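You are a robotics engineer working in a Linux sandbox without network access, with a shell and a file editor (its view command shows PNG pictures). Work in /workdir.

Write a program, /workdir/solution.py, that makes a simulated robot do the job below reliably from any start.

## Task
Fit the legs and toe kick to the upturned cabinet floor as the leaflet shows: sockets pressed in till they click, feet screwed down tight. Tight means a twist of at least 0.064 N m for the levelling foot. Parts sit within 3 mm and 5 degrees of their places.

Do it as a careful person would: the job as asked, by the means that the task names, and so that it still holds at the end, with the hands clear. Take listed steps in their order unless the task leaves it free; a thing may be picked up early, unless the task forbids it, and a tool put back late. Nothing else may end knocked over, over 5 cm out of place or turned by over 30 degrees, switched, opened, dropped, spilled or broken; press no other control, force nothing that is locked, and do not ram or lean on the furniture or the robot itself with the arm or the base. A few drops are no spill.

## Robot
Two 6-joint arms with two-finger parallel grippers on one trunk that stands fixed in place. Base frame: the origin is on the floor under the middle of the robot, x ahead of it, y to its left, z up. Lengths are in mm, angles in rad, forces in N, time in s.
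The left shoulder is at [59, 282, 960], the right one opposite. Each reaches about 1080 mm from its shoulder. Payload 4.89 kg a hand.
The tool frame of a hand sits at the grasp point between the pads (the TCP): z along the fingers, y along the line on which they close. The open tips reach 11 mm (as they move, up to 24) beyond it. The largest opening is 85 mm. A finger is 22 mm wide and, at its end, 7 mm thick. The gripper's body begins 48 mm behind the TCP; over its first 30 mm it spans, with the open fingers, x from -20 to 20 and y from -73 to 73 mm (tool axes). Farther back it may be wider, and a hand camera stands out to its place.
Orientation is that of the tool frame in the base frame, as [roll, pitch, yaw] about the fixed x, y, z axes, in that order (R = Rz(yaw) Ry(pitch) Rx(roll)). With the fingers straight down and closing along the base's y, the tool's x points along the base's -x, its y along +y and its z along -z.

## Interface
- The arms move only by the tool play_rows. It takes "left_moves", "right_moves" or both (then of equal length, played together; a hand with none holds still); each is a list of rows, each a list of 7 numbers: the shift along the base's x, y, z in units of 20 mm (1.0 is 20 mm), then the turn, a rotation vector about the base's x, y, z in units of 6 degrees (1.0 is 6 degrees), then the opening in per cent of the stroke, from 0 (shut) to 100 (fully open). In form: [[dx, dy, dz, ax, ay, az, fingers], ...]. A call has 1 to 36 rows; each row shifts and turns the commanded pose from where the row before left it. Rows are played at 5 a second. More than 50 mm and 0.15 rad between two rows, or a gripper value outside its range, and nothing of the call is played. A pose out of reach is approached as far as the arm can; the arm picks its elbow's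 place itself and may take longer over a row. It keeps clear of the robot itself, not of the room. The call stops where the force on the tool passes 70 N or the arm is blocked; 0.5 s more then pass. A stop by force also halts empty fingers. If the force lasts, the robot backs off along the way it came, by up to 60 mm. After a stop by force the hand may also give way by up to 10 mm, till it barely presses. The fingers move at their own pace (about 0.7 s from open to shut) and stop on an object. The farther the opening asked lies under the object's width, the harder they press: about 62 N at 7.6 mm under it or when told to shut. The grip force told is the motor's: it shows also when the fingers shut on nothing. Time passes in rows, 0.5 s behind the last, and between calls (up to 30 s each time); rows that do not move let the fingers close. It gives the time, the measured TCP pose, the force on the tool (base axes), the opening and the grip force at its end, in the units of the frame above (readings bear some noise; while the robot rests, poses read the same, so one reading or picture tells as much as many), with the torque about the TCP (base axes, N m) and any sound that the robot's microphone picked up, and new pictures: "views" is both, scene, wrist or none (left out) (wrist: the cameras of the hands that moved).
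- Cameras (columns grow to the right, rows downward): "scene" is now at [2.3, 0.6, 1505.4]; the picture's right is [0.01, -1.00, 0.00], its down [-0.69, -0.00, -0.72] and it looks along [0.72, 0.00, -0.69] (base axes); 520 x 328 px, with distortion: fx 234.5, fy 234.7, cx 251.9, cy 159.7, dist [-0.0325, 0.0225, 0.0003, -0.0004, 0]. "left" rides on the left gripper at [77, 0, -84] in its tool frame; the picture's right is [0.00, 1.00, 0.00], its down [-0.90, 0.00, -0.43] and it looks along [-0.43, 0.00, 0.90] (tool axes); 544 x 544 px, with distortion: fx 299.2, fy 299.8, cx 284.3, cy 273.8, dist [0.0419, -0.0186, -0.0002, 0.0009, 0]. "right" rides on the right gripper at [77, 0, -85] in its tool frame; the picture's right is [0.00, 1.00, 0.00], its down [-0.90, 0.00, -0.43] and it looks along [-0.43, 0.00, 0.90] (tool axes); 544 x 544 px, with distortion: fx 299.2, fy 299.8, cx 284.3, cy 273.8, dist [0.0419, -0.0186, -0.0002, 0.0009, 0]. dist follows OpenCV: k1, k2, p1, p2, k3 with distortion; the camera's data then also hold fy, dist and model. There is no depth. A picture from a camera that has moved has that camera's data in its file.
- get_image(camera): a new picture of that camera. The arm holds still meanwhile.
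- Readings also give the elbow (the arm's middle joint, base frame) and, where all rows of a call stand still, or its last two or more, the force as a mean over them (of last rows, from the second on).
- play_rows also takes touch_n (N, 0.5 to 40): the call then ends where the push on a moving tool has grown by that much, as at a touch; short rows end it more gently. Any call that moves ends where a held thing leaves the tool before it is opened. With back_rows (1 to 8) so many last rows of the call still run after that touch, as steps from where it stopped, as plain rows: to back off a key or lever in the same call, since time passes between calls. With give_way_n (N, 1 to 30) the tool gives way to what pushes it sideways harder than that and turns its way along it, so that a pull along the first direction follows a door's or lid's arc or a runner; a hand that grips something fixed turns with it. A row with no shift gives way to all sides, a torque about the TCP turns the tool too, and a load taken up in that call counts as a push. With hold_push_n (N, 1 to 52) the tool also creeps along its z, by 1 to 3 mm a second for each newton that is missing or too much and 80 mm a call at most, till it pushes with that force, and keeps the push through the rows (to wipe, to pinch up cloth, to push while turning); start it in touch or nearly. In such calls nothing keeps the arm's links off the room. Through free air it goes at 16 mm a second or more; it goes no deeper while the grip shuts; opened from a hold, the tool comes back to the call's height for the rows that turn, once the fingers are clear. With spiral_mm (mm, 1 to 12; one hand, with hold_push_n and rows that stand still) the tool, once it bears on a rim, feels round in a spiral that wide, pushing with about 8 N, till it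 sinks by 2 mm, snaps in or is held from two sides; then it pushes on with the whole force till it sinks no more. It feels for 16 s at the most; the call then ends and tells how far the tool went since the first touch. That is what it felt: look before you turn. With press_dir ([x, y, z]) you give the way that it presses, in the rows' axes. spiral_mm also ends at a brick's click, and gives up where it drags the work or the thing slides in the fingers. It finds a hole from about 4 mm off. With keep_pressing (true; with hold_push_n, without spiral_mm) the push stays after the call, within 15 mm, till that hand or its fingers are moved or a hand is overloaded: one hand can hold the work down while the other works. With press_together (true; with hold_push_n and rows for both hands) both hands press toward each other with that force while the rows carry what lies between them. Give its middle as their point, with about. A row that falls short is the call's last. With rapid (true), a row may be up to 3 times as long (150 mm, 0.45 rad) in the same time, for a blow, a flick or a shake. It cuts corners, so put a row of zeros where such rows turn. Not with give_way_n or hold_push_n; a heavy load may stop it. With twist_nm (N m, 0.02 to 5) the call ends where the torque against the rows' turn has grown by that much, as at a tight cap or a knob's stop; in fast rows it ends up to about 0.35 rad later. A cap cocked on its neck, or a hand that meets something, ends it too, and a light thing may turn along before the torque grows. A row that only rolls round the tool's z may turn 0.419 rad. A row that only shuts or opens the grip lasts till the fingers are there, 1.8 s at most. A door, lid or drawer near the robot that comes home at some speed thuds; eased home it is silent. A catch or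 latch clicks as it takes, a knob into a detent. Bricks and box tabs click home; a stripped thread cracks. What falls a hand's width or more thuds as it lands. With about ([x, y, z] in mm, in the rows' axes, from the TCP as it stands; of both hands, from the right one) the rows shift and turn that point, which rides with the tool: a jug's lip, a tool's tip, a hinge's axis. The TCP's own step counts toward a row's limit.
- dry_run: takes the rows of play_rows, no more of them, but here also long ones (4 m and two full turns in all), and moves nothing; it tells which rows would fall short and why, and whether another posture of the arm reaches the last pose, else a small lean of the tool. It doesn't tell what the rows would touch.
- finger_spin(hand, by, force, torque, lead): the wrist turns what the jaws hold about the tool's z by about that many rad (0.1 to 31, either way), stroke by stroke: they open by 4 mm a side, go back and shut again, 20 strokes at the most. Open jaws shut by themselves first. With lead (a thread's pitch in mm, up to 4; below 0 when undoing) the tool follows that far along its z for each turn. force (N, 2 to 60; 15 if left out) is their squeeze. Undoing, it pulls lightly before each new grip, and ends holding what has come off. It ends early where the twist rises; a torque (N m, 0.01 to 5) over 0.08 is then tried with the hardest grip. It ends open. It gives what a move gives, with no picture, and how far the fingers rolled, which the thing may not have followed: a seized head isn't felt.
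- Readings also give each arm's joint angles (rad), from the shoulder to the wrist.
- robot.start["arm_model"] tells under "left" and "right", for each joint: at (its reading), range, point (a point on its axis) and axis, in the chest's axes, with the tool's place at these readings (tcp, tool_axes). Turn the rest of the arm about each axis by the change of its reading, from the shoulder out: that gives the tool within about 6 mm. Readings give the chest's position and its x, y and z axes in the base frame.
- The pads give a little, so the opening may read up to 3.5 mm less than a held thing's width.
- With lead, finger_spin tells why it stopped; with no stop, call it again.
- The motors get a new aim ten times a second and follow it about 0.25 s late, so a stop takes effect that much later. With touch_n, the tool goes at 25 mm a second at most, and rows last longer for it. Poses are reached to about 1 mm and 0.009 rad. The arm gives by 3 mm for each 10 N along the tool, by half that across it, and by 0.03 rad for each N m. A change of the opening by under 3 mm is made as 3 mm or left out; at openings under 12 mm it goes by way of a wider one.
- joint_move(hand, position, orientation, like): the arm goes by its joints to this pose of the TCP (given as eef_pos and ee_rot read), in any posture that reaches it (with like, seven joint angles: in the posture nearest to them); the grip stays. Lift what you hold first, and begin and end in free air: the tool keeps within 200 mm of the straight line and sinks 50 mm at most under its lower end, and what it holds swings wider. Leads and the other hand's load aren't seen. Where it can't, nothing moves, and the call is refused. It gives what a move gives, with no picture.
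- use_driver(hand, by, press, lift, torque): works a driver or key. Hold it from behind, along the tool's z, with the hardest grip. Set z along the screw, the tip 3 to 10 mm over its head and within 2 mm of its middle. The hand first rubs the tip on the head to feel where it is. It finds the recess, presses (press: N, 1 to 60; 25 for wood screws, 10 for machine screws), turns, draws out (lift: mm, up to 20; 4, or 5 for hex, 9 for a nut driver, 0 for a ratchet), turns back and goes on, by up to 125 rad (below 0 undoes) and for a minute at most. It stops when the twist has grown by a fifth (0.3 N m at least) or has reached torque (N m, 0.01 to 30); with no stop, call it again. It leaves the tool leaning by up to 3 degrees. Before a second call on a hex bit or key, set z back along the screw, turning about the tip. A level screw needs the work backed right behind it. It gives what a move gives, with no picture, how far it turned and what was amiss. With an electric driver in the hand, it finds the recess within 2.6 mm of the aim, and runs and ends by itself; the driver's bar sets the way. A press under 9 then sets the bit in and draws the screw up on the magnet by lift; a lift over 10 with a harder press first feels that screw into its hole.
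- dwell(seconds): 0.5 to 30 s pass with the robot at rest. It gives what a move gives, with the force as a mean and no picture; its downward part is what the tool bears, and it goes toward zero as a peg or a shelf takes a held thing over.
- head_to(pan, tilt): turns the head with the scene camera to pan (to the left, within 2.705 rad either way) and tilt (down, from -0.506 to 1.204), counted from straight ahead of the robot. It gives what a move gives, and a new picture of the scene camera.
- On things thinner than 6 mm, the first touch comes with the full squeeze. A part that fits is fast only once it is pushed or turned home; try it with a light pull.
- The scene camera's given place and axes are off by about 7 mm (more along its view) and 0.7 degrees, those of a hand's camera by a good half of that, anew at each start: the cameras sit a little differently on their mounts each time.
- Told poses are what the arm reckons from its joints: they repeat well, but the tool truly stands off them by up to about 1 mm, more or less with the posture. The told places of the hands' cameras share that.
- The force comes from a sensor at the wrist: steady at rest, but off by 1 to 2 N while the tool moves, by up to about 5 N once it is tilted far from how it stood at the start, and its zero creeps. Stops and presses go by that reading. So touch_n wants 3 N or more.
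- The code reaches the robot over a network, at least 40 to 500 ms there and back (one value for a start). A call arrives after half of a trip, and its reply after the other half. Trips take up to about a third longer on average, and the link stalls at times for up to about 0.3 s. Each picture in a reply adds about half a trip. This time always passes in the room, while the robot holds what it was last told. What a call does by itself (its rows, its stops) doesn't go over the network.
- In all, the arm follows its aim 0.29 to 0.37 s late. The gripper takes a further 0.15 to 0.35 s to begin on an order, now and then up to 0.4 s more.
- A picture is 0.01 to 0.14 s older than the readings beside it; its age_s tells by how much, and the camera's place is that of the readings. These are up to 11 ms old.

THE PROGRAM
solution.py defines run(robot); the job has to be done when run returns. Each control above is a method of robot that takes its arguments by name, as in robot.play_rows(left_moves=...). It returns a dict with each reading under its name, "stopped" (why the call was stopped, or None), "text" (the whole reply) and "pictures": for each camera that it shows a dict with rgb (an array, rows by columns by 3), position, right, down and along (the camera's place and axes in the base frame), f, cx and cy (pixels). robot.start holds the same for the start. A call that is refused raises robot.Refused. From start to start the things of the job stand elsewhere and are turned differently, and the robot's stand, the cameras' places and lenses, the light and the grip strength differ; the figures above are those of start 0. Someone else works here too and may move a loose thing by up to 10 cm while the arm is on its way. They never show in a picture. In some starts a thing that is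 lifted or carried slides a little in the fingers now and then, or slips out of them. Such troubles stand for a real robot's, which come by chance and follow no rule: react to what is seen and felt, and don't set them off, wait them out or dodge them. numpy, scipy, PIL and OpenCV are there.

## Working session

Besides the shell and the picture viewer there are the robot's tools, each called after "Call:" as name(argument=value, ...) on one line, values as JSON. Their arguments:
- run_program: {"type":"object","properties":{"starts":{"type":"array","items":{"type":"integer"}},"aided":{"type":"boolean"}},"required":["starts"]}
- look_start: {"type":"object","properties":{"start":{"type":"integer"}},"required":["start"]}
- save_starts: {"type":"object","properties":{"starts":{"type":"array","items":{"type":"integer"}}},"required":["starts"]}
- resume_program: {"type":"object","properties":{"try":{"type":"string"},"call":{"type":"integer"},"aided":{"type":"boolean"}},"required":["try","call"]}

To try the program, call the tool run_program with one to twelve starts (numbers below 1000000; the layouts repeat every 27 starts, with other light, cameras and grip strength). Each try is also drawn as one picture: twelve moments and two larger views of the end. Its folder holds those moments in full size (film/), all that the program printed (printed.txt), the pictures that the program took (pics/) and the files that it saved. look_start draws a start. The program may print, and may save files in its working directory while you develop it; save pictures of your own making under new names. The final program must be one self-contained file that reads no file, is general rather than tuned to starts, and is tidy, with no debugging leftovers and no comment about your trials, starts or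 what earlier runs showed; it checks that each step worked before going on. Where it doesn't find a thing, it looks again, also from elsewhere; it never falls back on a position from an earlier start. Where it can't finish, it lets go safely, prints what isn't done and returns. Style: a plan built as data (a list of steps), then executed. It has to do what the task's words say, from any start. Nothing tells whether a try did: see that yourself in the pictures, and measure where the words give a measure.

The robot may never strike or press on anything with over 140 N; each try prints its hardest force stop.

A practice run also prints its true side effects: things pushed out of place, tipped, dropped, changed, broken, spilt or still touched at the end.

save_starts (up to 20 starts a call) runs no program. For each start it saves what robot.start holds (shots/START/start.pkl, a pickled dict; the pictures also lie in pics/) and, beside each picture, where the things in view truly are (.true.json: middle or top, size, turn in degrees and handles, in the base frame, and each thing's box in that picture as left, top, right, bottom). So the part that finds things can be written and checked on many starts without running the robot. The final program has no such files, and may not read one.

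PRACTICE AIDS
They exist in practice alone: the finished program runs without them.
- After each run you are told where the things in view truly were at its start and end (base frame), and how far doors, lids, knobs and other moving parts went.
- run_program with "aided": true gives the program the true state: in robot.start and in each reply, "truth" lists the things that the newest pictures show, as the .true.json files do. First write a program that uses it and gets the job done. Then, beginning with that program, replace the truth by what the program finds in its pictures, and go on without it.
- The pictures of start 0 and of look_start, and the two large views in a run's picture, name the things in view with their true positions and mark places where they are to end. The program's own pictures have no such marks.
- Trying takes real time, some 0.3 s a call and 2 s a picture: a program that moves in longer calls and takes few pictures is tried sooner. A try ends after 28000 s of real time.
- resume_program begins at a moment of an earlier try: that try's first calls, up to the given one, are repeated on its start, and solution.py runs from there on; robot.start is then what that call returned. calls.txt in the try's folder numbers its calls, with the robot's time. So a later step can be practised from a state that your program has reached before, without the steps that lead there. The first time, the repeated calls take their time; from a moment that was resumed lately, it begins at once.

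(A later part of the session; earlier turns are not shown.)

```bash
cd /workdir; cat src/20_vision.py src/25_search.py src/30_arm.py
```

```text
# ---------------------------------------------------------------- pictures

class View:
    """A picture of a hand's camera."""

    def __init__(self, picture, arm):
        self.picture, self.arm = picture, arm
        axes = np.array([picture['right'], picture['down'], picture['along']]).T
        self.told = frame(Rotation.from_matrix(axes).as_matrix(), picture['position'])
        self.gripper = Thing(gripper(round(arm.width)), arm.pose)
        self.image = cv2.GaussianBlur(picture['rgb'].astype(np.float32), (0, 0), 0.7)
        self.mounted(arm.mount)

    def mounted(self, mount):
        self.pose = self.told @ mount
        self.eye = place_of(self.pose)
        return self

    def imagined(self, tool):
        """The same camera with the tool at another pose."""
        view = copy.copy(self)
        view.told = tool @ inverse(self.gripper.pose) @ self.told
        view.gripper = Thing(gripper(round(self.arm.width)), tool)
        return view.mounted(self.arm.mount)

    def pixels(self, points):
        local = (points - self.eye) @ self.pose[:3, :3]
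        x, y = np.moveaxis(np.clip(local[..., :2] / np.maximum(local[..., 2:], 1), -1.5, 1.5), -1, 0)
        lens, r2 = self.picture, x * x + y * y
        k1, k2, p1, p2 = lens['dist'][:4]
        gain = 1 + k1 * r2 + k2 * r2 * r2
        return np.stack([lens['f'] * (x * gain + 2 * p1 * x * y + p2 * (r2 + 2 * x * x)) + lens['cx'],
                         lens['fy'] * (y * gain + p1 * (r2 + 2 * y * y) + 2 * p2 * x * y) + lens['cy']], -1)

    def frames(self, pixels, margin=4):
        return ((pixels > margin) & (pixels < np.array(self.image.shape[1::-1]) - 1 - margin)).all(-1)

    @cached_property
    def warmth(self):
        """High for wood, low for the grey, black and white parts."""
        return cv2.GaussianBlur(np.log((self.image[..., 0] + 8) / (self.image[..., 2] + 8)), (0, 0), 0.8)

    @cached_property
    def grey(self):
        return self.warmth < self.arm.wood - 0.25

    @cached_property
    def cutout(self):
        """The grey things alone, without the edges inside them or those of the wood."""
        return (100 * np.clip((self.arm.wood - 0.15 - self.warmth) / 0.2, 0, 1)).astype(np.float32)

    def lookup(self, image, points, outside=False):
        pixels = self.pixels(points)
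        framed = self.frames(pixels)
        column, row = np.where(framed[:, None], pixels + 0.5, 0).astype(int).T
        return np.where(framed, image[row, column], outside)

    def sample(self, image, pixels, how=cv2.INTER_LINEAR):
        return cv2.remap(image, pixels.astype(np.float32), None, how)

    def silhouette(self, things, grow=0):
        mask = np.zeros(self.image.shape[:2], np.uint8)
        for thing in things:
            for solid in thing.kind.solids:
                corners = self.pixels(carried(thing.pose, solid.reshape(-1, 3)))
                cv2.fillConvexPoly(mask, cv2.convexHull(corners.round().astype(np.int32)), 1)
        return cv2.dilate(mask, np.ones((2 * grow + 1,) * 2, np.uint8)) > 0

    def shows(self, points, others):
        """Which points lie in the picture and behind none of some things."""
        free, rays = self.frames(self.pixels(points)), unit(points - self.eye)
        for other in (self.gripper, *others):
            index = np.flatnonzero(free & (length(np.cross(rays, other.middle - self.eye)) < other.kind.size))
            if len(index):
                local = carried(inverse(other.pose), np.vstack([self.eye, points[index]]))
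                free[index] = ~other.kind.mesh.hides(local[0], local[1:])
        return free

    def shown(self, thing, others=()):
        """Points, directions and weights of those edges of a thing that this picture can show."""
        points, tangents, weights = thing.kind.mesh.shown(carried(inverse(thing.pose), self.eye[None])[0])
        points, tangents = carried(thing.pose, points), tangents @ thing.pose[:3, :3].T
        free = self.shows(points, [other for other in others if other is not thing])
        return points[free], tangents[free], weights[free]

    def sight(self, point, others):
        """How well this view shows the surroundings of a point; 0 if they are mostly hidden."""
        share = self.shows(point + np.vstack([circle(25, -8, count=10), circle(20, 15, count=6)]), others).mean()
        return (share > 0.5) * share ** 3 * 200 / length(point - self.eye)

    def edges(self, points, tangents, reach, rough=False):
        """Searches across each predicted edge: pixels, normals, offsets of the edges found, their strengths."""
        pixels = self.pixels(points)
        along = unit(self.pixels(points + 0.1 * tangents) - pixels)
        normals = along[:, ::-1] * [-1, 1]
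        steps = np.arange(-reach - 1, reach + 1.01, 0.5)
        lines = pixels[:, None] + steps[:, None] * normals[:, None]
        image, how = (self.cutout, cv2.INTER_LINEAR) if rough else (self.image, cv2.INTER_CUBIC)
        profile = np.atleast_3d(sum(self.sample(image, lines + aside * along[:, None], how) for aside in (-1.5, 0, 1.5)) / 3)
        slope = length(profile[:, 2:] - profile[:, :-2])
        before, here, after, steps = slope[:, :-2], slope[:, 1:-1], slope[:, 2:], steps[2:-2]
        merit = ((here >= before) & (here > after)) * np.sqrt(here) * np.exp(-0.5 * (steps / (0.6 * reach)) ** 2)
        best = np.arange(len(points)), merit.argmax(1)
        curve = np.minimum(before[best] - 2 * here[best] + after[best], -1e-6)
        found = merit[best] > 0
        offsets = np.where(found, steps[best[1]] + 0.25 * (before[best] - after[best]) / curve, 0)
        return pixels, normals, offsets, found * np.clip((here[best] - 2) / 8, 0, 1)

    def leverage(self, points, normals):
        """How far each point's pixel moves along its normal when the point moves by 1 mm."""
        local = (points - self.eye) @ self.pose[:3, :3]
        inward = -(normals * local[:, :2]).sum(1) / local[:, 2]
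        return np.c_[normals, inward] @ self.pose[:3, :3].T * self.picture['f'] / local[:, 2:]

    def plan(self, image, grid):
        """An image of this view laid over a grid of points, and where it shows them."""
        pixels = self.pixels(grid)
        blind = self.sample(self.silhouette([self.gripper], 6).astype(np.uint8), pixels, cv2.INTER_NEAREST)
        return self.sample(image, pixels), self.frames(pixels) & (blind == 0)


def fitted(thing, views, slack, others=(), reaches=(5, 3, 2, 1.5, 1.5), axes=np.eye(3), rough=False, riders=()):
    """The pose at which the edges of a thing, and of the riders fixed to it, match the pictures.

    slack tells how far it may be off, along and about the given axes, through its middle.
    """
    group = [Thing(member.kind, member.pose) for member in (thing, *riders)]
    others = [other for other in others if other not in (thing, *riders)] + group
    stiffness, moved = np.diag(1 / np.square(slack)), np.zeros(6)
    for reach in reaches:
        middle = group[0].middle
        levers, offsets, strengths = [np.zeros((0, 6))], [np.zeros(0)], [np.zeros(0)]
        for view, member in itertools.product(views, group):
            points, tangents, weights = view.shown(member, others)
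            if len(points):
                _, normals, offset, strength = view.edges(points, tangents, reach, rough)
                lever = view.leverage(points, normals)
                levers.append(np.c_[lever @ axes, np.cross(points - middle, lever) @ axes])
                offsets.append(offset)
                strengths.append(strength * (weights == 1 if rough else weights))
        levers, offsets, strengths = map(np.concatenate, (levers, offsets, strengths))
        step = np.zeros(6)
        for scale in (reach, reach / 2, reach / 4, reach / 4):
            weighted = levers.T * strengths / (1 + ((offsets - levers @ step) / scale) ** 2)
            step = np.linalg.solve(weighted @ levers + stiffness, weighted @ offsets - stiffness @ moved)
        moved += step
        for member in group:
            member.pose = shift(axes @ step[:3]) @ turn(axes @ step[3:], about=middle) @ member.pose
    return group[0].pose


def agreement(thing, views, others=()):
    """The share of a thing's predicted edges that the pictures bear out, and how many there are."""
    borne = total = 0.0
    for view in views:
        points, tangents, weights = view.shown(thing, others)
        if len(points):
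            _, _, offsets, strengths = view.edges(points, tangents, 2)
            borne += weights @ (np.minimum(2 * strengths, 1) * np.exp(-0.5 * (offsets / 0.9) ** 2))
            total += weights.sum()
    return borne / (total + 8), total


def level_grid(low, high, z):
    return np.stack(np.meshgrid(np.arange(low[0], high[0], 2.0), np.arange(low[1], high[1], 2.0), [z], indexing='ij'), -1)[:, :, 0]


def best_match(plan, grid, pattern, yaws):
    """The pose at which a pattern, a function of x and y in its own frame, matches a plan best."""
    cells = level_grid((-250, -250), (251, 251), 0)
    trials = []
    for yaw in yaws:
        match = cv2.filter2D(plan.astype(np.float32), -1, pattern((cells @ turn(Z, yaw)[:3, :3])[..., :2]).astype(np.float32),
                             borderType=cv2.BORDER_CONSTANT)
        trials.append((match.max(), yaw, np.unravel_index(match.argmax(), match.shape)))
    _, yaw, cell = max(trials)
    return shift(grid[cell]) @ turn(Z, yaw)


def spot_panel(views):
    """Rough pose of the panel: a bright board with its pattern of dark holes."""
    def detail(image):
        return np.clip(cv2.GaussianBlur(image, (0, 0), 1) - cv2.GaussianBlur(image, (0, 0), 3), -0.04, 0.04)

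    def pattern(cells):
        holes = np.min([length(cells - hole) for hole in PEG_HOLES], axis=0) < 5
        return detail(0.4 * (abs(cells) < (135, 150)).all(-1) - holes)

    grid, seen = level_grid((450, -450), (1150, 450), PANEL_TOP), 0
    for view in views:
        brightness, known = view.plan(np.log(view.image.sum(2) + 30), grid)
        seen += detail(brightness) * ndimage.binary_erosion(known, iterations=4)
    return best_match(seen, grid, pattern, np.arange(-36, 36.1, 1.5) * DEG)


def calibrated(views, panel):
    """How the camera sits on its mount and where the panel lies, from pictures of the panel."""
    def poses(values):
        return shift(values[:3]) @ turn(values[3:6]), shift([*values[6:8], 0]) @ panel @ turn(Z, values[8])

    def errors(values):
        mount, pose = poses(values)
        misses = [strengths * ((view.mounted(mount).pixels(carried(pose, points)) - found) * normals).sum(1)
                  for view, points, found, normals, strengths in matches]
        return np.concatenate([*misses, values[:6] / np.repeat([4, 0.5 * DEG], 3)])

    values = np.zeros(9)
    for reach in (12, 10, 6, 4, 2, 2):
        mount, pose = poses(values)
        matches = []
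        for view in views:
            points, tangents, _ = view.mounted(mount).shown(Thing(PANEL, pose))
            pixels, normals, offsets, strengths = view.edges(points, tangents, reach)
            matches.append((view, carried(inverse(pose), points), pixels + offsets[:, None] * normals, normals, strengths))
        values = least_squares(errors, values, loss='cauchy', f_scale=reach / 5, x_scale='jac', max_nfev=15).x
    errors(values)
    return poses(values)


# ---------------------------------------------------------------- finding things

FREE = np.repeat([6.0, 12 * DEG], 3)
STANDING = np.array([6, 6, 0.3, 0.05 * DEG, 0.05 * DEG, 5 * DEG])
CELL = 3.0
SURE = 0.52     # the share of its edges that a thing has to show


def wood_level(views, panel):
    return np.median(np.concatenate([view.warmth[view.silhouette([panel]) & ~view.silhouette([view.gripper], 4)]
                                     for view in views]))


def grey_votes(views, points, known):
    """In how many views each point looks grey with no known thing to account for it; 0 if any shows wood."""
    index, votes = np.arange(len(points)), np.zeros(len(points), int)
    for view in views:
        blind = view.silhouette([view.gripper, *known], 3)
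        grey = ndimage.binary_fill_holes(view.grey & ~blind)
        verdict = view.lookup(np.where(blind, 0, 2 * grey.astype(int) - 1), points[index], 0)
        votes[index] = (votes[index] + verdict) * (verdict >= 0)
        index = index[verdict >= 0]
    return votes


def grey_lumps(views, low, high, known):
    """Clusters of such points in a region, the surest first."""
    ticks = [np.arange(a, b, CELL) for a, b in zip(low, high)]
    points = np.stack(np.meshgrid(*ticks, indexing='ij'), -1).reshape(-1, 3)
    votes = grey_votes(views, points, known)
    solid = ndimage.binary_opening(votes.reshape([len(tick) for tick in ticks]) >= 2, np.ones((2, 2, 1)))
    labels = ndimage.label(solid, np.ones((3, 3, 3)))[0].ravel()
    sizes = np.bincount(labels, (labels > 0) * votes)
    return [points[labels == label] for label in np.argsort(-sizes) if sizes[label] > 300]


@lru_cache(maxsize=None)
def attitudes(kind):
    """Orientations that cover all the ways a part can lie."""
    rank = np.arange(200)
    height, around = 1 - 2 * rank / rank[-1], rank * math.pi * (3 - math.sqrt(5))
    tilts = turn(np.c_[np.cos(around), np.sin(around), 0 * rank], np.arccos(height))
    spins = np.arange(0, 360 / kind.symmetry, 15) if kind.symmetry in (1, 2) else np.zeros(1)
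    return (tilts[:, None] @ turn(Z, spins * DEG)).reshape(-1, 4, 4)


def outline_matches(kind, lump, views, count):
    """The poses, with their errors, in which a part best fills the outlines of a lump."""
    ring = circle(1, 0, count=14)
    normals = [carried(swing(Z, unit(lump.mean(0) - view.eye)), ring) for view in views]
    bounds = np.concatenate([(lump[view.lookup(view.grey, lump)] @ some.T).max(0, initial=-1e4) for view, some in zip(views, normals)])
    normals = np.vstack(normals)
    poses = attitudes(kind).copy()
    corners = np.unique(kind.corners.round(2), axis=0).astype(np.float32)
    extents = (np.r_[normals, [-Z]] @ poses[:, :3, :3]).astype(np.float32).reshape(-1, 3)
    extents = np.concatenate([(part @ corners.T).max(1) for part in np.array_split(extents, 20)]).reshape(len(poses), -1)
    wanted = bounds - extents[:, :-1]
    poses[:, :3, 3] = wanted @ np.linalg.pinv(normals).T
    lowest = poses[:, 2, 3] - extents[:, -1]
    errors = abs(wanted - place_of(poses) @ normals.T).mean(1) + 0.2 * np.maximum(TABLE_TOP - lowest, 0)
    errors += 0.6 * np.minimum(angle_between(axis_of(poses), Z) / (40 * DEG), 1)
    order = np.argsort(errors)
    matches = []
    for index in np.r_[order[poses[order, 2, 2] > 0.999][:1], order[:150]]:
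        if len(matches) < count and not any(alike(kind, poses[index], pose, 20 * DEG) for _, pose in matches):
            matches.append((errors[index], poses[index]))
    return matches


def twins(kind, pose, count=None):
    """The poses in which a thing looks the same, or so many spins of it."""
    count = count or kind.symmetry or 12
    return pose @ turn(Z, np.arange(count) * 2 * math.pi / count)


def alike(kind, a, b, within):
    return length(turn_between(twins(kind, a), b)).min() < within


def best_views(views, point, others, count=3):
    """A few views that show a point's surroundings well, and from different sides."""
    merits = {view: merit for view in views if (merit := view.sight(point, others))}
    chosen = []
    while merits and len(chosen) < count:
        chosen.append(max(merits, key=merits.get))
        del merits[chosen[-1]]
        for view in merits:
            merits[view] *= min(1.0, 0.2 + angle_between(view.eye - point, chosen[-1].eye - point) / (40 * DEG))
    return chosen


def settled(kind, pose, views, others, slack=FREE, axes=np.eye(3), rough=(9, 6, 4)):
    """A roughly placed thing fitted to the pictures: first by its outline against the wood, then by all its edges."""
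    thing = Thing(kind, pose)
    thing.pose = fitted(thing, views, slack, others, rough, axes, rough=True)
    thing.pose = fitted(thing, views, slack, others, (4, 3, 2, 1.5), axes)
    thing.merit = agreement(thing, views, others)[0]
    return thing


def likeliest(things):
    """The best of some fits; where the pictures leave it open, a part stands on its base."""
    return max(things, key=lambda thing: thing.merit + 0.06 * (thing.pose[2, 2] > 0.99))


def polished(thing, views, others):
    """A part fitted anew, also from the poses that are easily mistaken for its own."""
    kind, pose = thing.kind, thing.pose
    upright = shift(thing.middle) @ swing(axis_of(pose), Z) @ shift(-thing.middle) @ pose
    best = likeliest(settled(kind, guess, views, others) for guess in (pose, pose @ turn(X, math.pi, kind.middle), upright))
    spins = {SOCKET: (90,), LEG: (20, 40), CLIP: (-30, 30)}.get(kind, ())
    return likeliest([best, *(settled(kind, best.pose @ turn(Z, spin * DEG), views, others) for spin in spins)])


def identify(lump, kinds, views, others):
    """The part that explains a lump best, if the views show it at all."""
    views = best_views(views, lump.mean(0), others, 4)
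    if len(views) < 2:
        return None
    matches = [(error, kind, pose) for kind in kinds for error, pose in outline_matches(kind, lump, views, 6)]
    matches.sort(key=lambda match: match[0])
    return polished(likeliest(settled(kind, pose, views, others) for _, kind, pose in matches[:12]), views, others)


def spot_board(views, low, high, others):
    """The toe kick, standing on its long edge: its top shows as a long grey strip."""
    def pattern(cells):
        return 1.5 * (abs(cells) < (8, 150)).all(-1) - 0.5 * (abs(cells) < (20, 165)).all(-1)

    grid = level_grid(low, high, MAT_TOP + 101)
    seen = np.minimum(grey_votes(views, grid.reshape(-1, 3), others), 2).reshape(grid.shape[:2])
    foot = shift(-101 * Z) @ best_match(seen, grid, pattern, np.arange(0, 180, 2) * DEG)
    guesses = [fitted(Thing(BOARD, foot @ turn(Z, facing)), views, STANDING, others, (10, 8, 5, 3)) for facing in (0, math.pi)]
    return likeliest(settled(BOARD, guess, views, others, rough=()) for guess in guesses)


def spot_leaflet(views, panel):
    """The leaflet on its slanting stand behind the panel: its lower edge shows as a long grey bar."""
    def pattern(cells):
        return 2.0 * (abs(cells - (12, 0)) < (12, 210)).all(-1) - (abs(cells - (4, 0)) < (20, 250)).all(-1)

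    grid = level_grid(place_of(panel) + (140, -400, 0), place_of(panel) + (300, 400, 0), TABLE_TOP + 5)
    greys, known = np.array([view.plan(view.grey.astype(np.float32), grid) for view in views]).swapaxes(0, 1)
    edge = best_match(((2 * greys - 1) * known).sum(0) / (known.sum(0) + 1), grid, pattern, [yaw_of(panel)])
    leaflet = Thing(LEAFLET, edge @ turn(Y, 30 * DEG))
    return Thing(LEAFLET, fitted(leaflet, views, [3, 8, 0.5, 0.1 * DEG, 0.3 * DEG, 0.3 * DEG], (), (10, 8, 5, 3)))


# ---------------------------------------------------------------- arms

SHOULDER = np.array([60.0, 420.0, 960.0])
UPPER_ARM, FOREARM, WRIST_OFFSET, WRIST_LINK, HAND_LENGTH = 425.0, 392.0, 133.3, 100.0, 242.0
ROLL_LIMIT = 170 * DEG
DOWN = np.diag([-1.0, 1.0, -1.0])
OPEN = 85.0
TURN_STEP, ROLL_STEP = 0.14, 0.4     # the most that a row turns the tool, and rolls it about its own axis


@dataclass
class Posture:
    """How an arm stands to hold its tool at a pose."""
    spare: np.ndarray       # reach left over
    roll: np.ndarray        # angle of the last joint
    bend: np.ndarray        # how far the tool points out of the arm's plane
    joints: np.ndarray      # points along the wrist and the forearm's end

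    def possible(self, spare=12.0):
        return (self.spare > spare) & (self.spare < 480) & (abs(self.roll) < ROLL_LIMIT) & (self.bend < 62 * DEG)


class Arm:
    def __init__(self, robot, name):
        self.robot, self.name = robot, name
        self.side = 1 if name == 'left' else -1
        self.base = SHOULDER * [1, self.side, 1]
        self.opening = OPEN
        self.mount = np.eye(4)      # how the camera truly sits, against its told place
        self.wood = 0.0             # the warmth of wood in its pictures
        self.view = None            # its newest picture
        self.held = None            # the part in the hand, in the tool's frame
        self.read(robot.start)

    def read(self, reply):
        axes = Rotation.from_euler('xyz', reply[self.name + '_ee_rot']).as_matrix()
        self.pose = frame(axes, reply[self.name + '_eef_pos'])
        self.force = np.array(reply[self.name + '_force'], float)
        self.torque = np.array(reply[self.name + '_torque'], float)
        self.width = reply[self.name + '_grip_width']
        self.stopped = reply['stopped'] or ''
        self.heard = reply.get('heard') or ''
        if self.name in (reply.get('pictures') or {}):
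            self.view = View(reply['pictures'][self.name], self)

    def load(self, tool=None):
        """The part in the hand as it stands in the room."""
        return Thing(self.held.kind, (self.pose if tool is None else tool) @ self.held.pose)

    def gripping(self):
        return self.width > self.opening + 3

    def posture(self, pose):
        along = axis_of(pose)
        wrist = place_of(pose) - HAND_LENGTH * along
        out = wrist - self.base
        aside = np.arcsin(np.minimum(WRIST_OFFSET / length(out[..., :2]), 1))
        heading = np.arctan2(out[..., 1], out[..., 0]) + self.side * aside
        across = np.stack([-np.sin(heading), np.cos(heading), np.zeros_like(heading)], -1)
        link = unit(np.cross(along, across))
        bent = wrist - WRIST_LINK * link
        forearm_end = bent + self.side * WRIST_OFFSET * across
        return Posture(
            spare=UPPER_ARM + FOREARM - length(forearm_end - self.base),
            roll=np.arctan2((link * pose[..., :3, 1]).sum(-1), -(link * pose[..., :3, 0]).sum(-1)),
            bend=abs(math.pi / 2 - angle_between(along, across)),
            joints=np.stack([wrist, (wrist + bent) / 2, bent, (bent + forearm_end) / 2, forearm_end], -2))

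    def between(self, a, b, parts):
        """Poses these parts of the way from a to b, with the last joint turning within its range."""
        tilt = turn_between(np.eye(4), swing(axis_of(a), axis_of(b)))
        poses = frame((turn(tilt, parts) @ a)[:, :3, :3], place_of(a) + np.outer(parts, place_of(b - a)))
        rolls = np.interp(parts, [0, 1], [self.posture(a).roll, self.posture(b).roll])
        return poses @ turn(Z, rolls - self.posture(poses).roll)

    def line(self, a, b, step=46.0, turn_step=TURN_STEP):
        """One pose a row from a to b, starting and ending at half speed."""
        probe = self.between(a, b, np.linspace(0, 1, 9))
        turning = 8 * length(turn_between(probe[:-1], probe[1:])).max()
        steps = np.ones(math.ceil(max(length(place_of(b - a)) / step, turning / turn_step)) + 1)
        steps[[0, -1]] = 0.5
        return self.between(a, b, np.cumsum(steps) / steps.sum())

    def through(self, poses, step=46.0):
        stops = [self.pose, *poses]
        return np.concatenate([self.line(a, b, step) for a, b in zip(stops, stops[1:])])

    def play(self, path=(), opening=None, rest=0, look=False, **options):
        """Plays a path and then some rows at rest, with one opening or one a row; tells whether it ran to its end."""
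        poses = np.array([self.pose, *path])
        poses = np.concatenate([poses, poses[-1:].repeat(rest + 3 * look, 0)])
        openings = np.broadcast_to(np.clip(self.opening if opening is None else opening, 0, OPEN), len(poses) - 1)
        self.opening = openings[-1]
        rows = np.c_[np.diff(place_of(poses), axis=0) / 20, turn_between(poses[:-1], poses[1:]) / (6 * DEG), 100 * openings / OPEN]
        for first in range(0, len(rows), 36):
            views = {'views': 'wrist'} if look and first + 36 >= len(rows) else {}
            self.read(self.robot.play_rows(**{self.name + '_moves': rows[first:first + 36].tolist()}, **options, **views))
            if self.stopped:
                break
        return not self.stopped

    def relax(self, free):
        """Gives way until the force on the tool is again what it was in free air."""
        for _ in range(5):
            push, along = self.force - free, axis_of(self.pose)
            if length(push) < 3:
                break
            self.play([shift(0.14 * (push + along * (push @ along))) @ self.pose], rest=1)

    def at(self, pose, within=4.0):
        return length(place_of(pose - self.pose)) < within and length(turn_between(pose, self.pose)) < 3 * DEG

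    def pointing_down(self, point, yaw=0.0, spare=25.0):
        """Pose with the fingers down at a point, leaning outward only as far as the reach demands."""
        outward = unit((point - self.base) * [1, 1, 0])
        leans = turn(np.cross(outward, Z), np.arange(0, 50, 3) * DEG)
        poses = frame((leans @ turn(Z, yaw))[:, :3, :3] @ DOWN, point)
        return poses[np.argmax(np.r_[self.posture(poses).spare[:-1] > spare, True])]

    def parking(self):
        return frame(DOWN, [440, self.side * 600, 1010])
```

```bash
cd /workdir; cat src/40_plan.py
```

```text
# ---------------------------------------------------------------- grips

PLAY = 12.0         # how much wider than a part the fingers open
SQUEEZE = 9.0       # how far under its width they are told to close
STANDOFF = 70.0     # how far back along the fingers the hand stands before and after a grip


@dataclass
class Hold:
    """Two opposite faces by which a part can be gripped, in the part's frame."""
    width: float
    point: tuple            # midway between the faces
    depth: float            # how far the finger tips pass that point
    floor: float            # the tips stay above this
    azimuths: range         # of the closing line, in degrees from y
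    leans: range            # of the fingers about that line, in degrees from straight down
    cost: float = 0.0

    def tool(self, azimuth, lean):
        x, y, z = self.point
        z = max(z, self.floor + self.depth * math.cos(lean) + 11 * abs(math.sin(lean)))
        return shift([x, y, z]) @ turn(Z, azimuth) @ turn(Y, lean) @ frame(DOWN) @ shift((self.depth - finger_tip(self.width)) * Z)


ALL_ROUND, ENDWAYS, SIDEWAYS = range(0, 360, 20), range(90, 360, 180), range(0, 360, 180)
FROM_ABOVE, FROM_BELOW = range(-120, 121, 10), range(120, 241, 10)
HOLDS = {
    SOCKET: [Hold(36, (0, 0, 17), 10, 7.5, range(0, 360, 60), FROM_ABOVE),
             Hold(41.6, (0, 0, 17), 10, 7.5, range(30, 360, 60), FROM_ABOVE, 0.8),
             Hold(48, (0, 0, 2.5), 8, -99, ENDWAYS, FROM_BELOW), Hold(60, (0, 0, 2.5), 8, -99, SIDEWAYS, FROM_BELOW)],
    LEG: [Hold(32, (0, 0, 46), 8, 25, ALL_ROUND, FROM_ABOVE),
          Hold(32, (0, 0, 28), 6, -99, SIDEWAYS, range(80, 281, 10), 0.3),
          Hold(25.5, (0, 0, 7), 5, -99, SIDEWAYS, range(80, 281, 10), 2.0)],
    CLIP: [Hold(42, (0, 0, 7), 5, 2.8, range(0, 360, 15), FROM_ABOVE),
           Hold(42, (0, 0, 7), 5, -99, range(0, 360, 15), FROM_BELOW),
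           Hold(56.4, (-7.1, 0, 7), 5, 2.8, ENDWAYS, FROM_ABOVE, 1.0),
           Hold(22.2, (-33, 0, 15), 6, 4, SIDEWAYS, FROM_ABOVE, 1.5)],
    FOOT: [Hold(49.5, (0, 0, 32), 10, 8, ALL_ROUND, FROM_ABOVE), Hold(38, (0, 0, 13), 8, -99, ALL_ROUND, FROM_BELOW)],
    BOARD: [Hold(15.6, (0, 0, 80), 17, 0, ENDWAYS, range(-40, 41, 10))],
}
TILTS_AT_REST = {SOCKET: (0, 98, -98), LEG: (0, -90), CLIP: (0, -90), FOOT: (0, -77), BOARD: (0,)}
ROUND_GRIPPED = (LEG, FOOT)


def gaps(points, radii, things, most=30.0):
    """Distance of each ball from the nearest of some things, up to a most; below zero where they meet."""
    shape, radii = points.shape[:-1], np.broadcast_to(radii, points.shape[:-1]).ravel()
    points, nearest = points.reshape(-1, 3), np.full(radii.shape, most)
    for thing in things:
        local, blocks = carried(inverse(thing.pose), points), np.array(thing.kind.blocks)
        low, high = (blocks[:, :3] - blocks[:, 3:6]).min(0), (blocks[:, :3] + blocks[:, 3:6]).max(0)
        index = np.flatnonzero(np.maximum(low - local, local - high).max(1, initial=-np.inf) < radii + most)
        for *shape_, corner in blocks if len(index) else ():
            out = abs(local[index] - shape_[:3]) - shape_[3:]
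            side = out[:, :2] + corner
            side = np.hypot(*np.maximum(side, 0).T) + np.minimum(np.maximum(*side.T), 0) - corner
            gap = np.hypot(np.maximum(side, 0), np.maximum(out[:, 2], 0)) + np.minimum(np.maximum(side, out[:, 2]), 0)
            nearest[index] = np.minimum(nearest[index], gap - radii[index])
    return nearest.reshape(shape)


def clearance(arm, tools, width, things, held=None):
    """How near the hand, the wrist and a held part come to some things at each tool pose."""
    balls, joints = hand_balls(round(min(width, OPEN))), arm.posture(tools).joints
    if held:
        balls = np.vstack([balls, np.pad(carried(held.pose, held.kind.cloud), ((0, 0), (0, 1)))])
    points = np.concatenate([carried(tools, balls[:, :3]), joints], -2)
    return gaps(points, np.r_[balls[:, 3], np.full(joints.shape[-2], 60)], things).min(-1)


def backed(tool, by=STANDOFF):
    return tool @ shift(-by * Z)


@lru_cache(maxsize=None)
def grips_of(kind):
    """Tool poses in a part's frame, widths and costs of all the ways to grip it."""
    found = []
    for hold in HOLDS[kind]:
        tools = np.array([hold.tool(azimuth * DEG, lean * DEG) for azimuth in hold.azimuths for lean in hold.leans])
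        room = np.inf
        for extra, back in ((5, 0), (PLAY, 0), (PLAY, 12), (PLAY, 25)):
            balls = hand_balls(round(hold.width + extra))
            room = np.minimum(room, gaps(carried(backed(tools, back), balls[:, :3]), balls[:, 3], [Thing(kind, np.eye(4))]).min(1))
        found += [(tool, hold.width, hold.cost) for tool in tools[room > 0]]
    return tuple(map(np.array, zip(*found)))


def gripping_frame(part):
    """A part's pose; for one that is round to the fingers and lies tilted, spun so that its y is level."""
    if part.kind in ROUND_GRIPPED and abs(part.pose[2, 2]) < 0.995:
        return part.pose @ turn(Z, math.atan2(part.pose[2, 1], part.pose[2, 0]))
    return part.pose


def stance(arm, tools, widths, things, rise=35.0):
    """The cost of gripping or letting go at each tool pose, with room to come in and to lift; inf if there is none."""
    posture, lean = arm.posture(tools), angle_between(axis_of(tools), -Z)
    cost = ((lean / (30 * DEG)) ** 2 + 15 / np.maximum(posture.spare, 1)
            + 0.6 * (posture.roll / (150 * DEG)) ** 2 + 0.3 * (posture.bend / (40 * DEG)) ** 2)
    possible = (posture.possible() & (lean < 64 * DEG)
                & arm.posture(shift(rise * Z) @ tools).possible() & arm.posture(backed(tools)).possible())
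    cost[~possible] = np.inf
    for width, (extra, back) in itertools.product(np.unique(widths), ((PLAY, 0), (0, 0), (PLAY, 20), (PLAY, 45), (PLAY, STANDOFF))):
        index = np.isfinite(cost) & (widths == width)
        room = clearance(arm, backed(tools[index], back), width + extra, things)
        cost[index] += np.where(room > 1, 1.5 / np.maximum(room, 1), np.inf)
    return cost


# ---------------------------------------------------------------- what is where

@dataclass(frozen=True)
class Seat:
    """Where and how a kind of part goes in, over its station on the panel."""
    height: float           # of the part's origin when it is in
    entry: float            # how much higher it starts to go in
    rim: float              # height of the opening that takes it
    support: Kind = None    # the part that has this opening


SEATS = {SOCKET: Seat(0, 17, 0), LEG: Seat(10.5, 27, 30, SOCKET), CLIP: Seat(30, 73, 95, LEG),
         FOOT: Seat(89, 15, 95, LEG), BOARD: Seat(0, 84, 64)}
PLACES = {**STATIONS, 'front': (-64, 0)}
SPARE_SPOTS = [(-90, 0), (-95, 80), (-95, -80), (30, 0)]
FOOT_SCREWED, PITCH = 80.0, 3.0


class Bench:
    """The things on the table. A part that is in a hand is not among them."""

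    def __init__(self):
        self.panel = None
        self.fixtures = []
        self.loose = []
        self.fitted = {}        # (kind, place): thing
        self.unexplained = []   # points where something lies that was not recognised

    def things(self, *but):
        return [thing for thing in (self.panel, *self.fixtures, *self.loose, *self.fitted.values()) if thing and thing not in but]

    def greys(self):
        return [thing for thing in self.things() if thing.kind not in (PANEL, TABLE)]

    def local(self, pose):
        return inverse(self.panel.pose) @ pose

    def on_panel(self, part):
        return (abs(self.local(shift(part.middle))[:2, 3]) < (150, 165)).all()

    def move_panel(self, pose):
        move = pose @ inverse(self.panel.pose)
        for thing in (self.panel, *self.fitted.values()):
            thing.pose = move @ thing.pose

    def track(self, views, others=()):
        """Follows the panel, which is loose on its mat, and what is fitted to it."""
        self.move_panel(shift([*self.panel.pose[:2, 3], PANEL_TOP]) @ turn(Z, yaw_of(self.panel.pose)))
        sockets = [thing for thing in self.fitted.values() if thing.kind is SOCKET]
        self.move_panel(fitted(self.panel, views, [4, 4, 0.5, 0.1 * DEG, 0.1 * DEG, 2 * DEG], [*self.things(), *others],
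                               (10, 7, 4, 2.5, 1.5), riders=sockets))

    def take_stock(self, views, low, high):
        """Brings the loose parts up to date with some pictures, and looks for more in a region."""
        for part in list(self.loose):
            if seen := best_views(views, part.middle, self.things(part)):
                again = settled(part.kind, part.pose, seen, self.things(part), rough=())
                if again.merit < SURE or length(again.middle - part.middle) > 8:
                    self.loose.remove(part)
        if not any(thing.kind is BOARD for thing in self.things()):
            board = spot_board(views, low, high, self.greys())
            self.loose += [board] * int(board.merit > SURE)
        for lump in grey_lumps(views, [*low[:2], TABLE_TOP + 3], [*high[:2], TABLE_TOP + 120], self.greys()):
            lump = lump[grey_votes(views, lump, self.greys()) >= 2]
            if len(lump) > 250 and lump[:, 2].min() < PANEL_TOP + 25:
                part = identify(lump, (SOCKET, LEG, CLIP, FOOT), views, self.things())
                if part and part.merit > SURE:
                    self.loose.append(part)
                else:
                    self.unexplained.append(lump.mean(0))

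    def rests(self, kind, but=None):
        """Poses in the panel's frame in which a part can be put down there for the time being."""
        others = [thing for thing in self.things(but) if thing.kind not in (PANEL, TABLE)]
        spots = np.c_[SPARE_SPOTS, np.full(len(SPARE_SPOTS), 15)]
        spot = spots[gaps(carried(self.panel.pose, spots), 0, others, 70.0).argmax()]
        poses = []
        for tilt, yaw in itertools.product(TILTS_AT_REST[kind], range(0, 360, 30)):
            pose = turn(Z, yaw * DEG) @ turn(Y, tilt * DEG) @ shift(-kind.middle)
            pose = shift([*spot[:2], -carried(pose, kind.corners)[:, 2].min()]) @ pose
            if gaps(carried(self.panel.pose @ pose, kind.cloud), 0, others).min() > 8:
                poses.append(pose)
        return np.reshape(poses, (-1, 4, 4))


def seat_of(kind, place):
    return shift([*PLACES[place], SEATS[kind].height])


# ---------------------------------------------------------------- planning

REGRIP_COST = 3.0
MARGIN = 18.0


@dataclass
class Transfer:
    """One carry of a part: to its seat, or to a rest from which it can be gripped better."""
    cost: float
    arm: Arm
    part: Thing
    tool: np.ndarray
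    width: float
    rest: np.ndarray = None


def plan_transfer(arms, bench, parts, seat):
    """The first carry on the cheapest way to bring one of some parts to a seat."""
    kind = parts[0].kind
    grips, widths, grip_costs = grips_of(kind)
    others = bench.things(*parts) if len(parts) == 1 else bench.things()

    def costs(arm, poses, things, **options):
        return stance(arm, poses[..., None, :, :] @ grips, widths, things, **options)

    def first_carry(onward, rests=None):
        transfers = []
        for (arm, part), start in starts.items():
            totals = start + onward[arm]
            rest, grip = np.unravel_index(totals.argmin(), totals.shape)
            transfers.append(Transfer(totals.min(), arm, part, gripping_frame(part) @ grips[grip], widths[grip],
                                      None if rests is None else rests[rest]))
        return min(transfers, key=lambda transfer: transfer.cost)

    starts = {(arm, part): costs(arm, gripping_frame(part), bench.things(part)) + grip_costs + 6 * max(0.65 - part.merit, 0)
              for arm in arms for part in parts}
    goals = twins(kind, bench.panel.pose @ seat)[:, None] @ turn(Z, np.array([-25, 0, 25] if kind is LEG else [0]) * DEG)
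    ends = {arm: costs(arm, goals, others, rise=SEATS[kind].entry).mean(1).min(0, keepdims=True) for arm in arms}
    direct, rests = first_carry(ends), bench.rests(kind, parts[0])
    if direct.cost < REGRIP_COST + 3 or not len(rests):
        return direct
    stops = {arm: costs(arm, bench.panel.pose @ rests, others) for arm in arms}
    onward = ends
    for _ in range(3):
        remaining = np.min([(stops[arm] + grip_costs + onward[arm]).min(1) for arm in arms], 0)
        by_rest = {arm: stops[arm] + REGRIP_COST + remaining[:, None] for arm in arms}
        onward = {arm: np.minimum(ends[arm], by_rest[arm].min(0)) for arm in arms}
    return min(direct, first_carry(by_rest, rests), key=lambda transfer: transfer.cost)


def route(arm, goal, width, bench):
    """The shortest of some ways to a pose that keeps clear of everything."""
    def over(pose, level, back):
        return shift(max(level - pose[2, 3], 0) * Z + back * unit((arm.base - place_of(pose)) * [1, 1, 0])) @ pose

    things, ends = bench.things(), np.array([arm.pose, goal])
    needed = min(MARGIN, clearance(arm, ends, width, things, arm.held).min() - 1.5)
    line = np.linspace(*place_of(ends)[:, :2], 12)
    tops = [carried(part.pose, part.kind.corners)[:, 2].max() for part in bench.loose
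            if part.kind is not BOARD and length(line - part.middle[:2]).min() < 150]
    below = carried(arm.held.pose, arm.held.kind.corners) if arm.held else np.array([24 * Z])
    cruise = max(tops, default=0) + 12 + (ends[:, 2, 3] - carried(ends, below)[..., 2].min(1)).max()
    ways = [[goal]] if length(line[0] - line[-1]) < 110 or cruise < ends[:, 2, 3].min() else []
    ways += [[over(arm.pose, level, first), over(goal, level, second), goal]
             for level in np.arange(max(cruise, ends[:, 2, 3].min()), 1100, 25)
             for first, second in ((0, 0), (0, 60), (60, 0), (60, 60), (140, 140))]
    for stops in ways:
        probe = arm.through(stops, step=14)
        if arm.posture(probe).possible(spare=4).all() and clearance(arm, probe, width, things, arm.held).min() > needed:
            return arm.through(stops)
    raise Setback(f'the {arm.name} hand has no clear way')


def vantage(arm, tool, point, bench, but=None):
    """A pose near a tool pose from which the camera sees a point past the fingers and what they hold."""
    offsets = np.array(list(itertools.product((-60, -30, 0, 30, 60), (-60, -30, 0, 30, 60), (15, 45, 80))))
    poses, things = shift(offsets) @ tool, bench.things(but)
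    usable = arm.posture(poses).possible() & (clearance(arm, poses, arm.width, bench.things(), arm.held) > 12)
    if not usable.any():
        raise Setback(f'the {arm.name} hand has no room to look')
    merits = []
    for pose, offset in zip(poses[usable], offsets[usable]):
        view = arm.view.imagined(pose)
        steepness = unit(view.eye - point)[2]
        merits.append(view.sight(point, things + ([arm.load(pose)] if arm.held else [])) * steepness - length(offset) / 2000)
    return poses[usable][np.argmax(merits)]


def plan_strokes(arms, foot, things):
    """The arm, the grip and the range of angles about a foot's axis with which it is screwed down soonest."""
    hold, angles = HOLDS[FOOT][0], np.arange(0, 720, 5) * DEG
    plans = []
    for arm, lean in itertools.product(arms, np.arange(-35, 36, 5) * DEG):
        grip = hold.tool(0, lean)
        tools = shift(place_of(foot.pose)) @ turn(Z, angles) @ grip
        free = arm.posture(tools).possible(spare=15) & (clearance(arm, tools, hold.width + PLAY + 4, things) > 6)
        step = ROLL_STEP if lean == 0 else TURN_STEP
        for run, in ndimage.find_objects(ndimage.label(free)[0]):
            span = min(np.ptp(angles[run]), 5.6)
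            if span > 0.5:
                plans.append((0.4 / step + 3 / span + 2 * abs(lean), arm, grip, angles[run].mean(), span, step))
    if not plans:
        raise Setback('no hand has room to turn the foot')
    return min(plans, key=lambda plan: plan[0])[1:]
```

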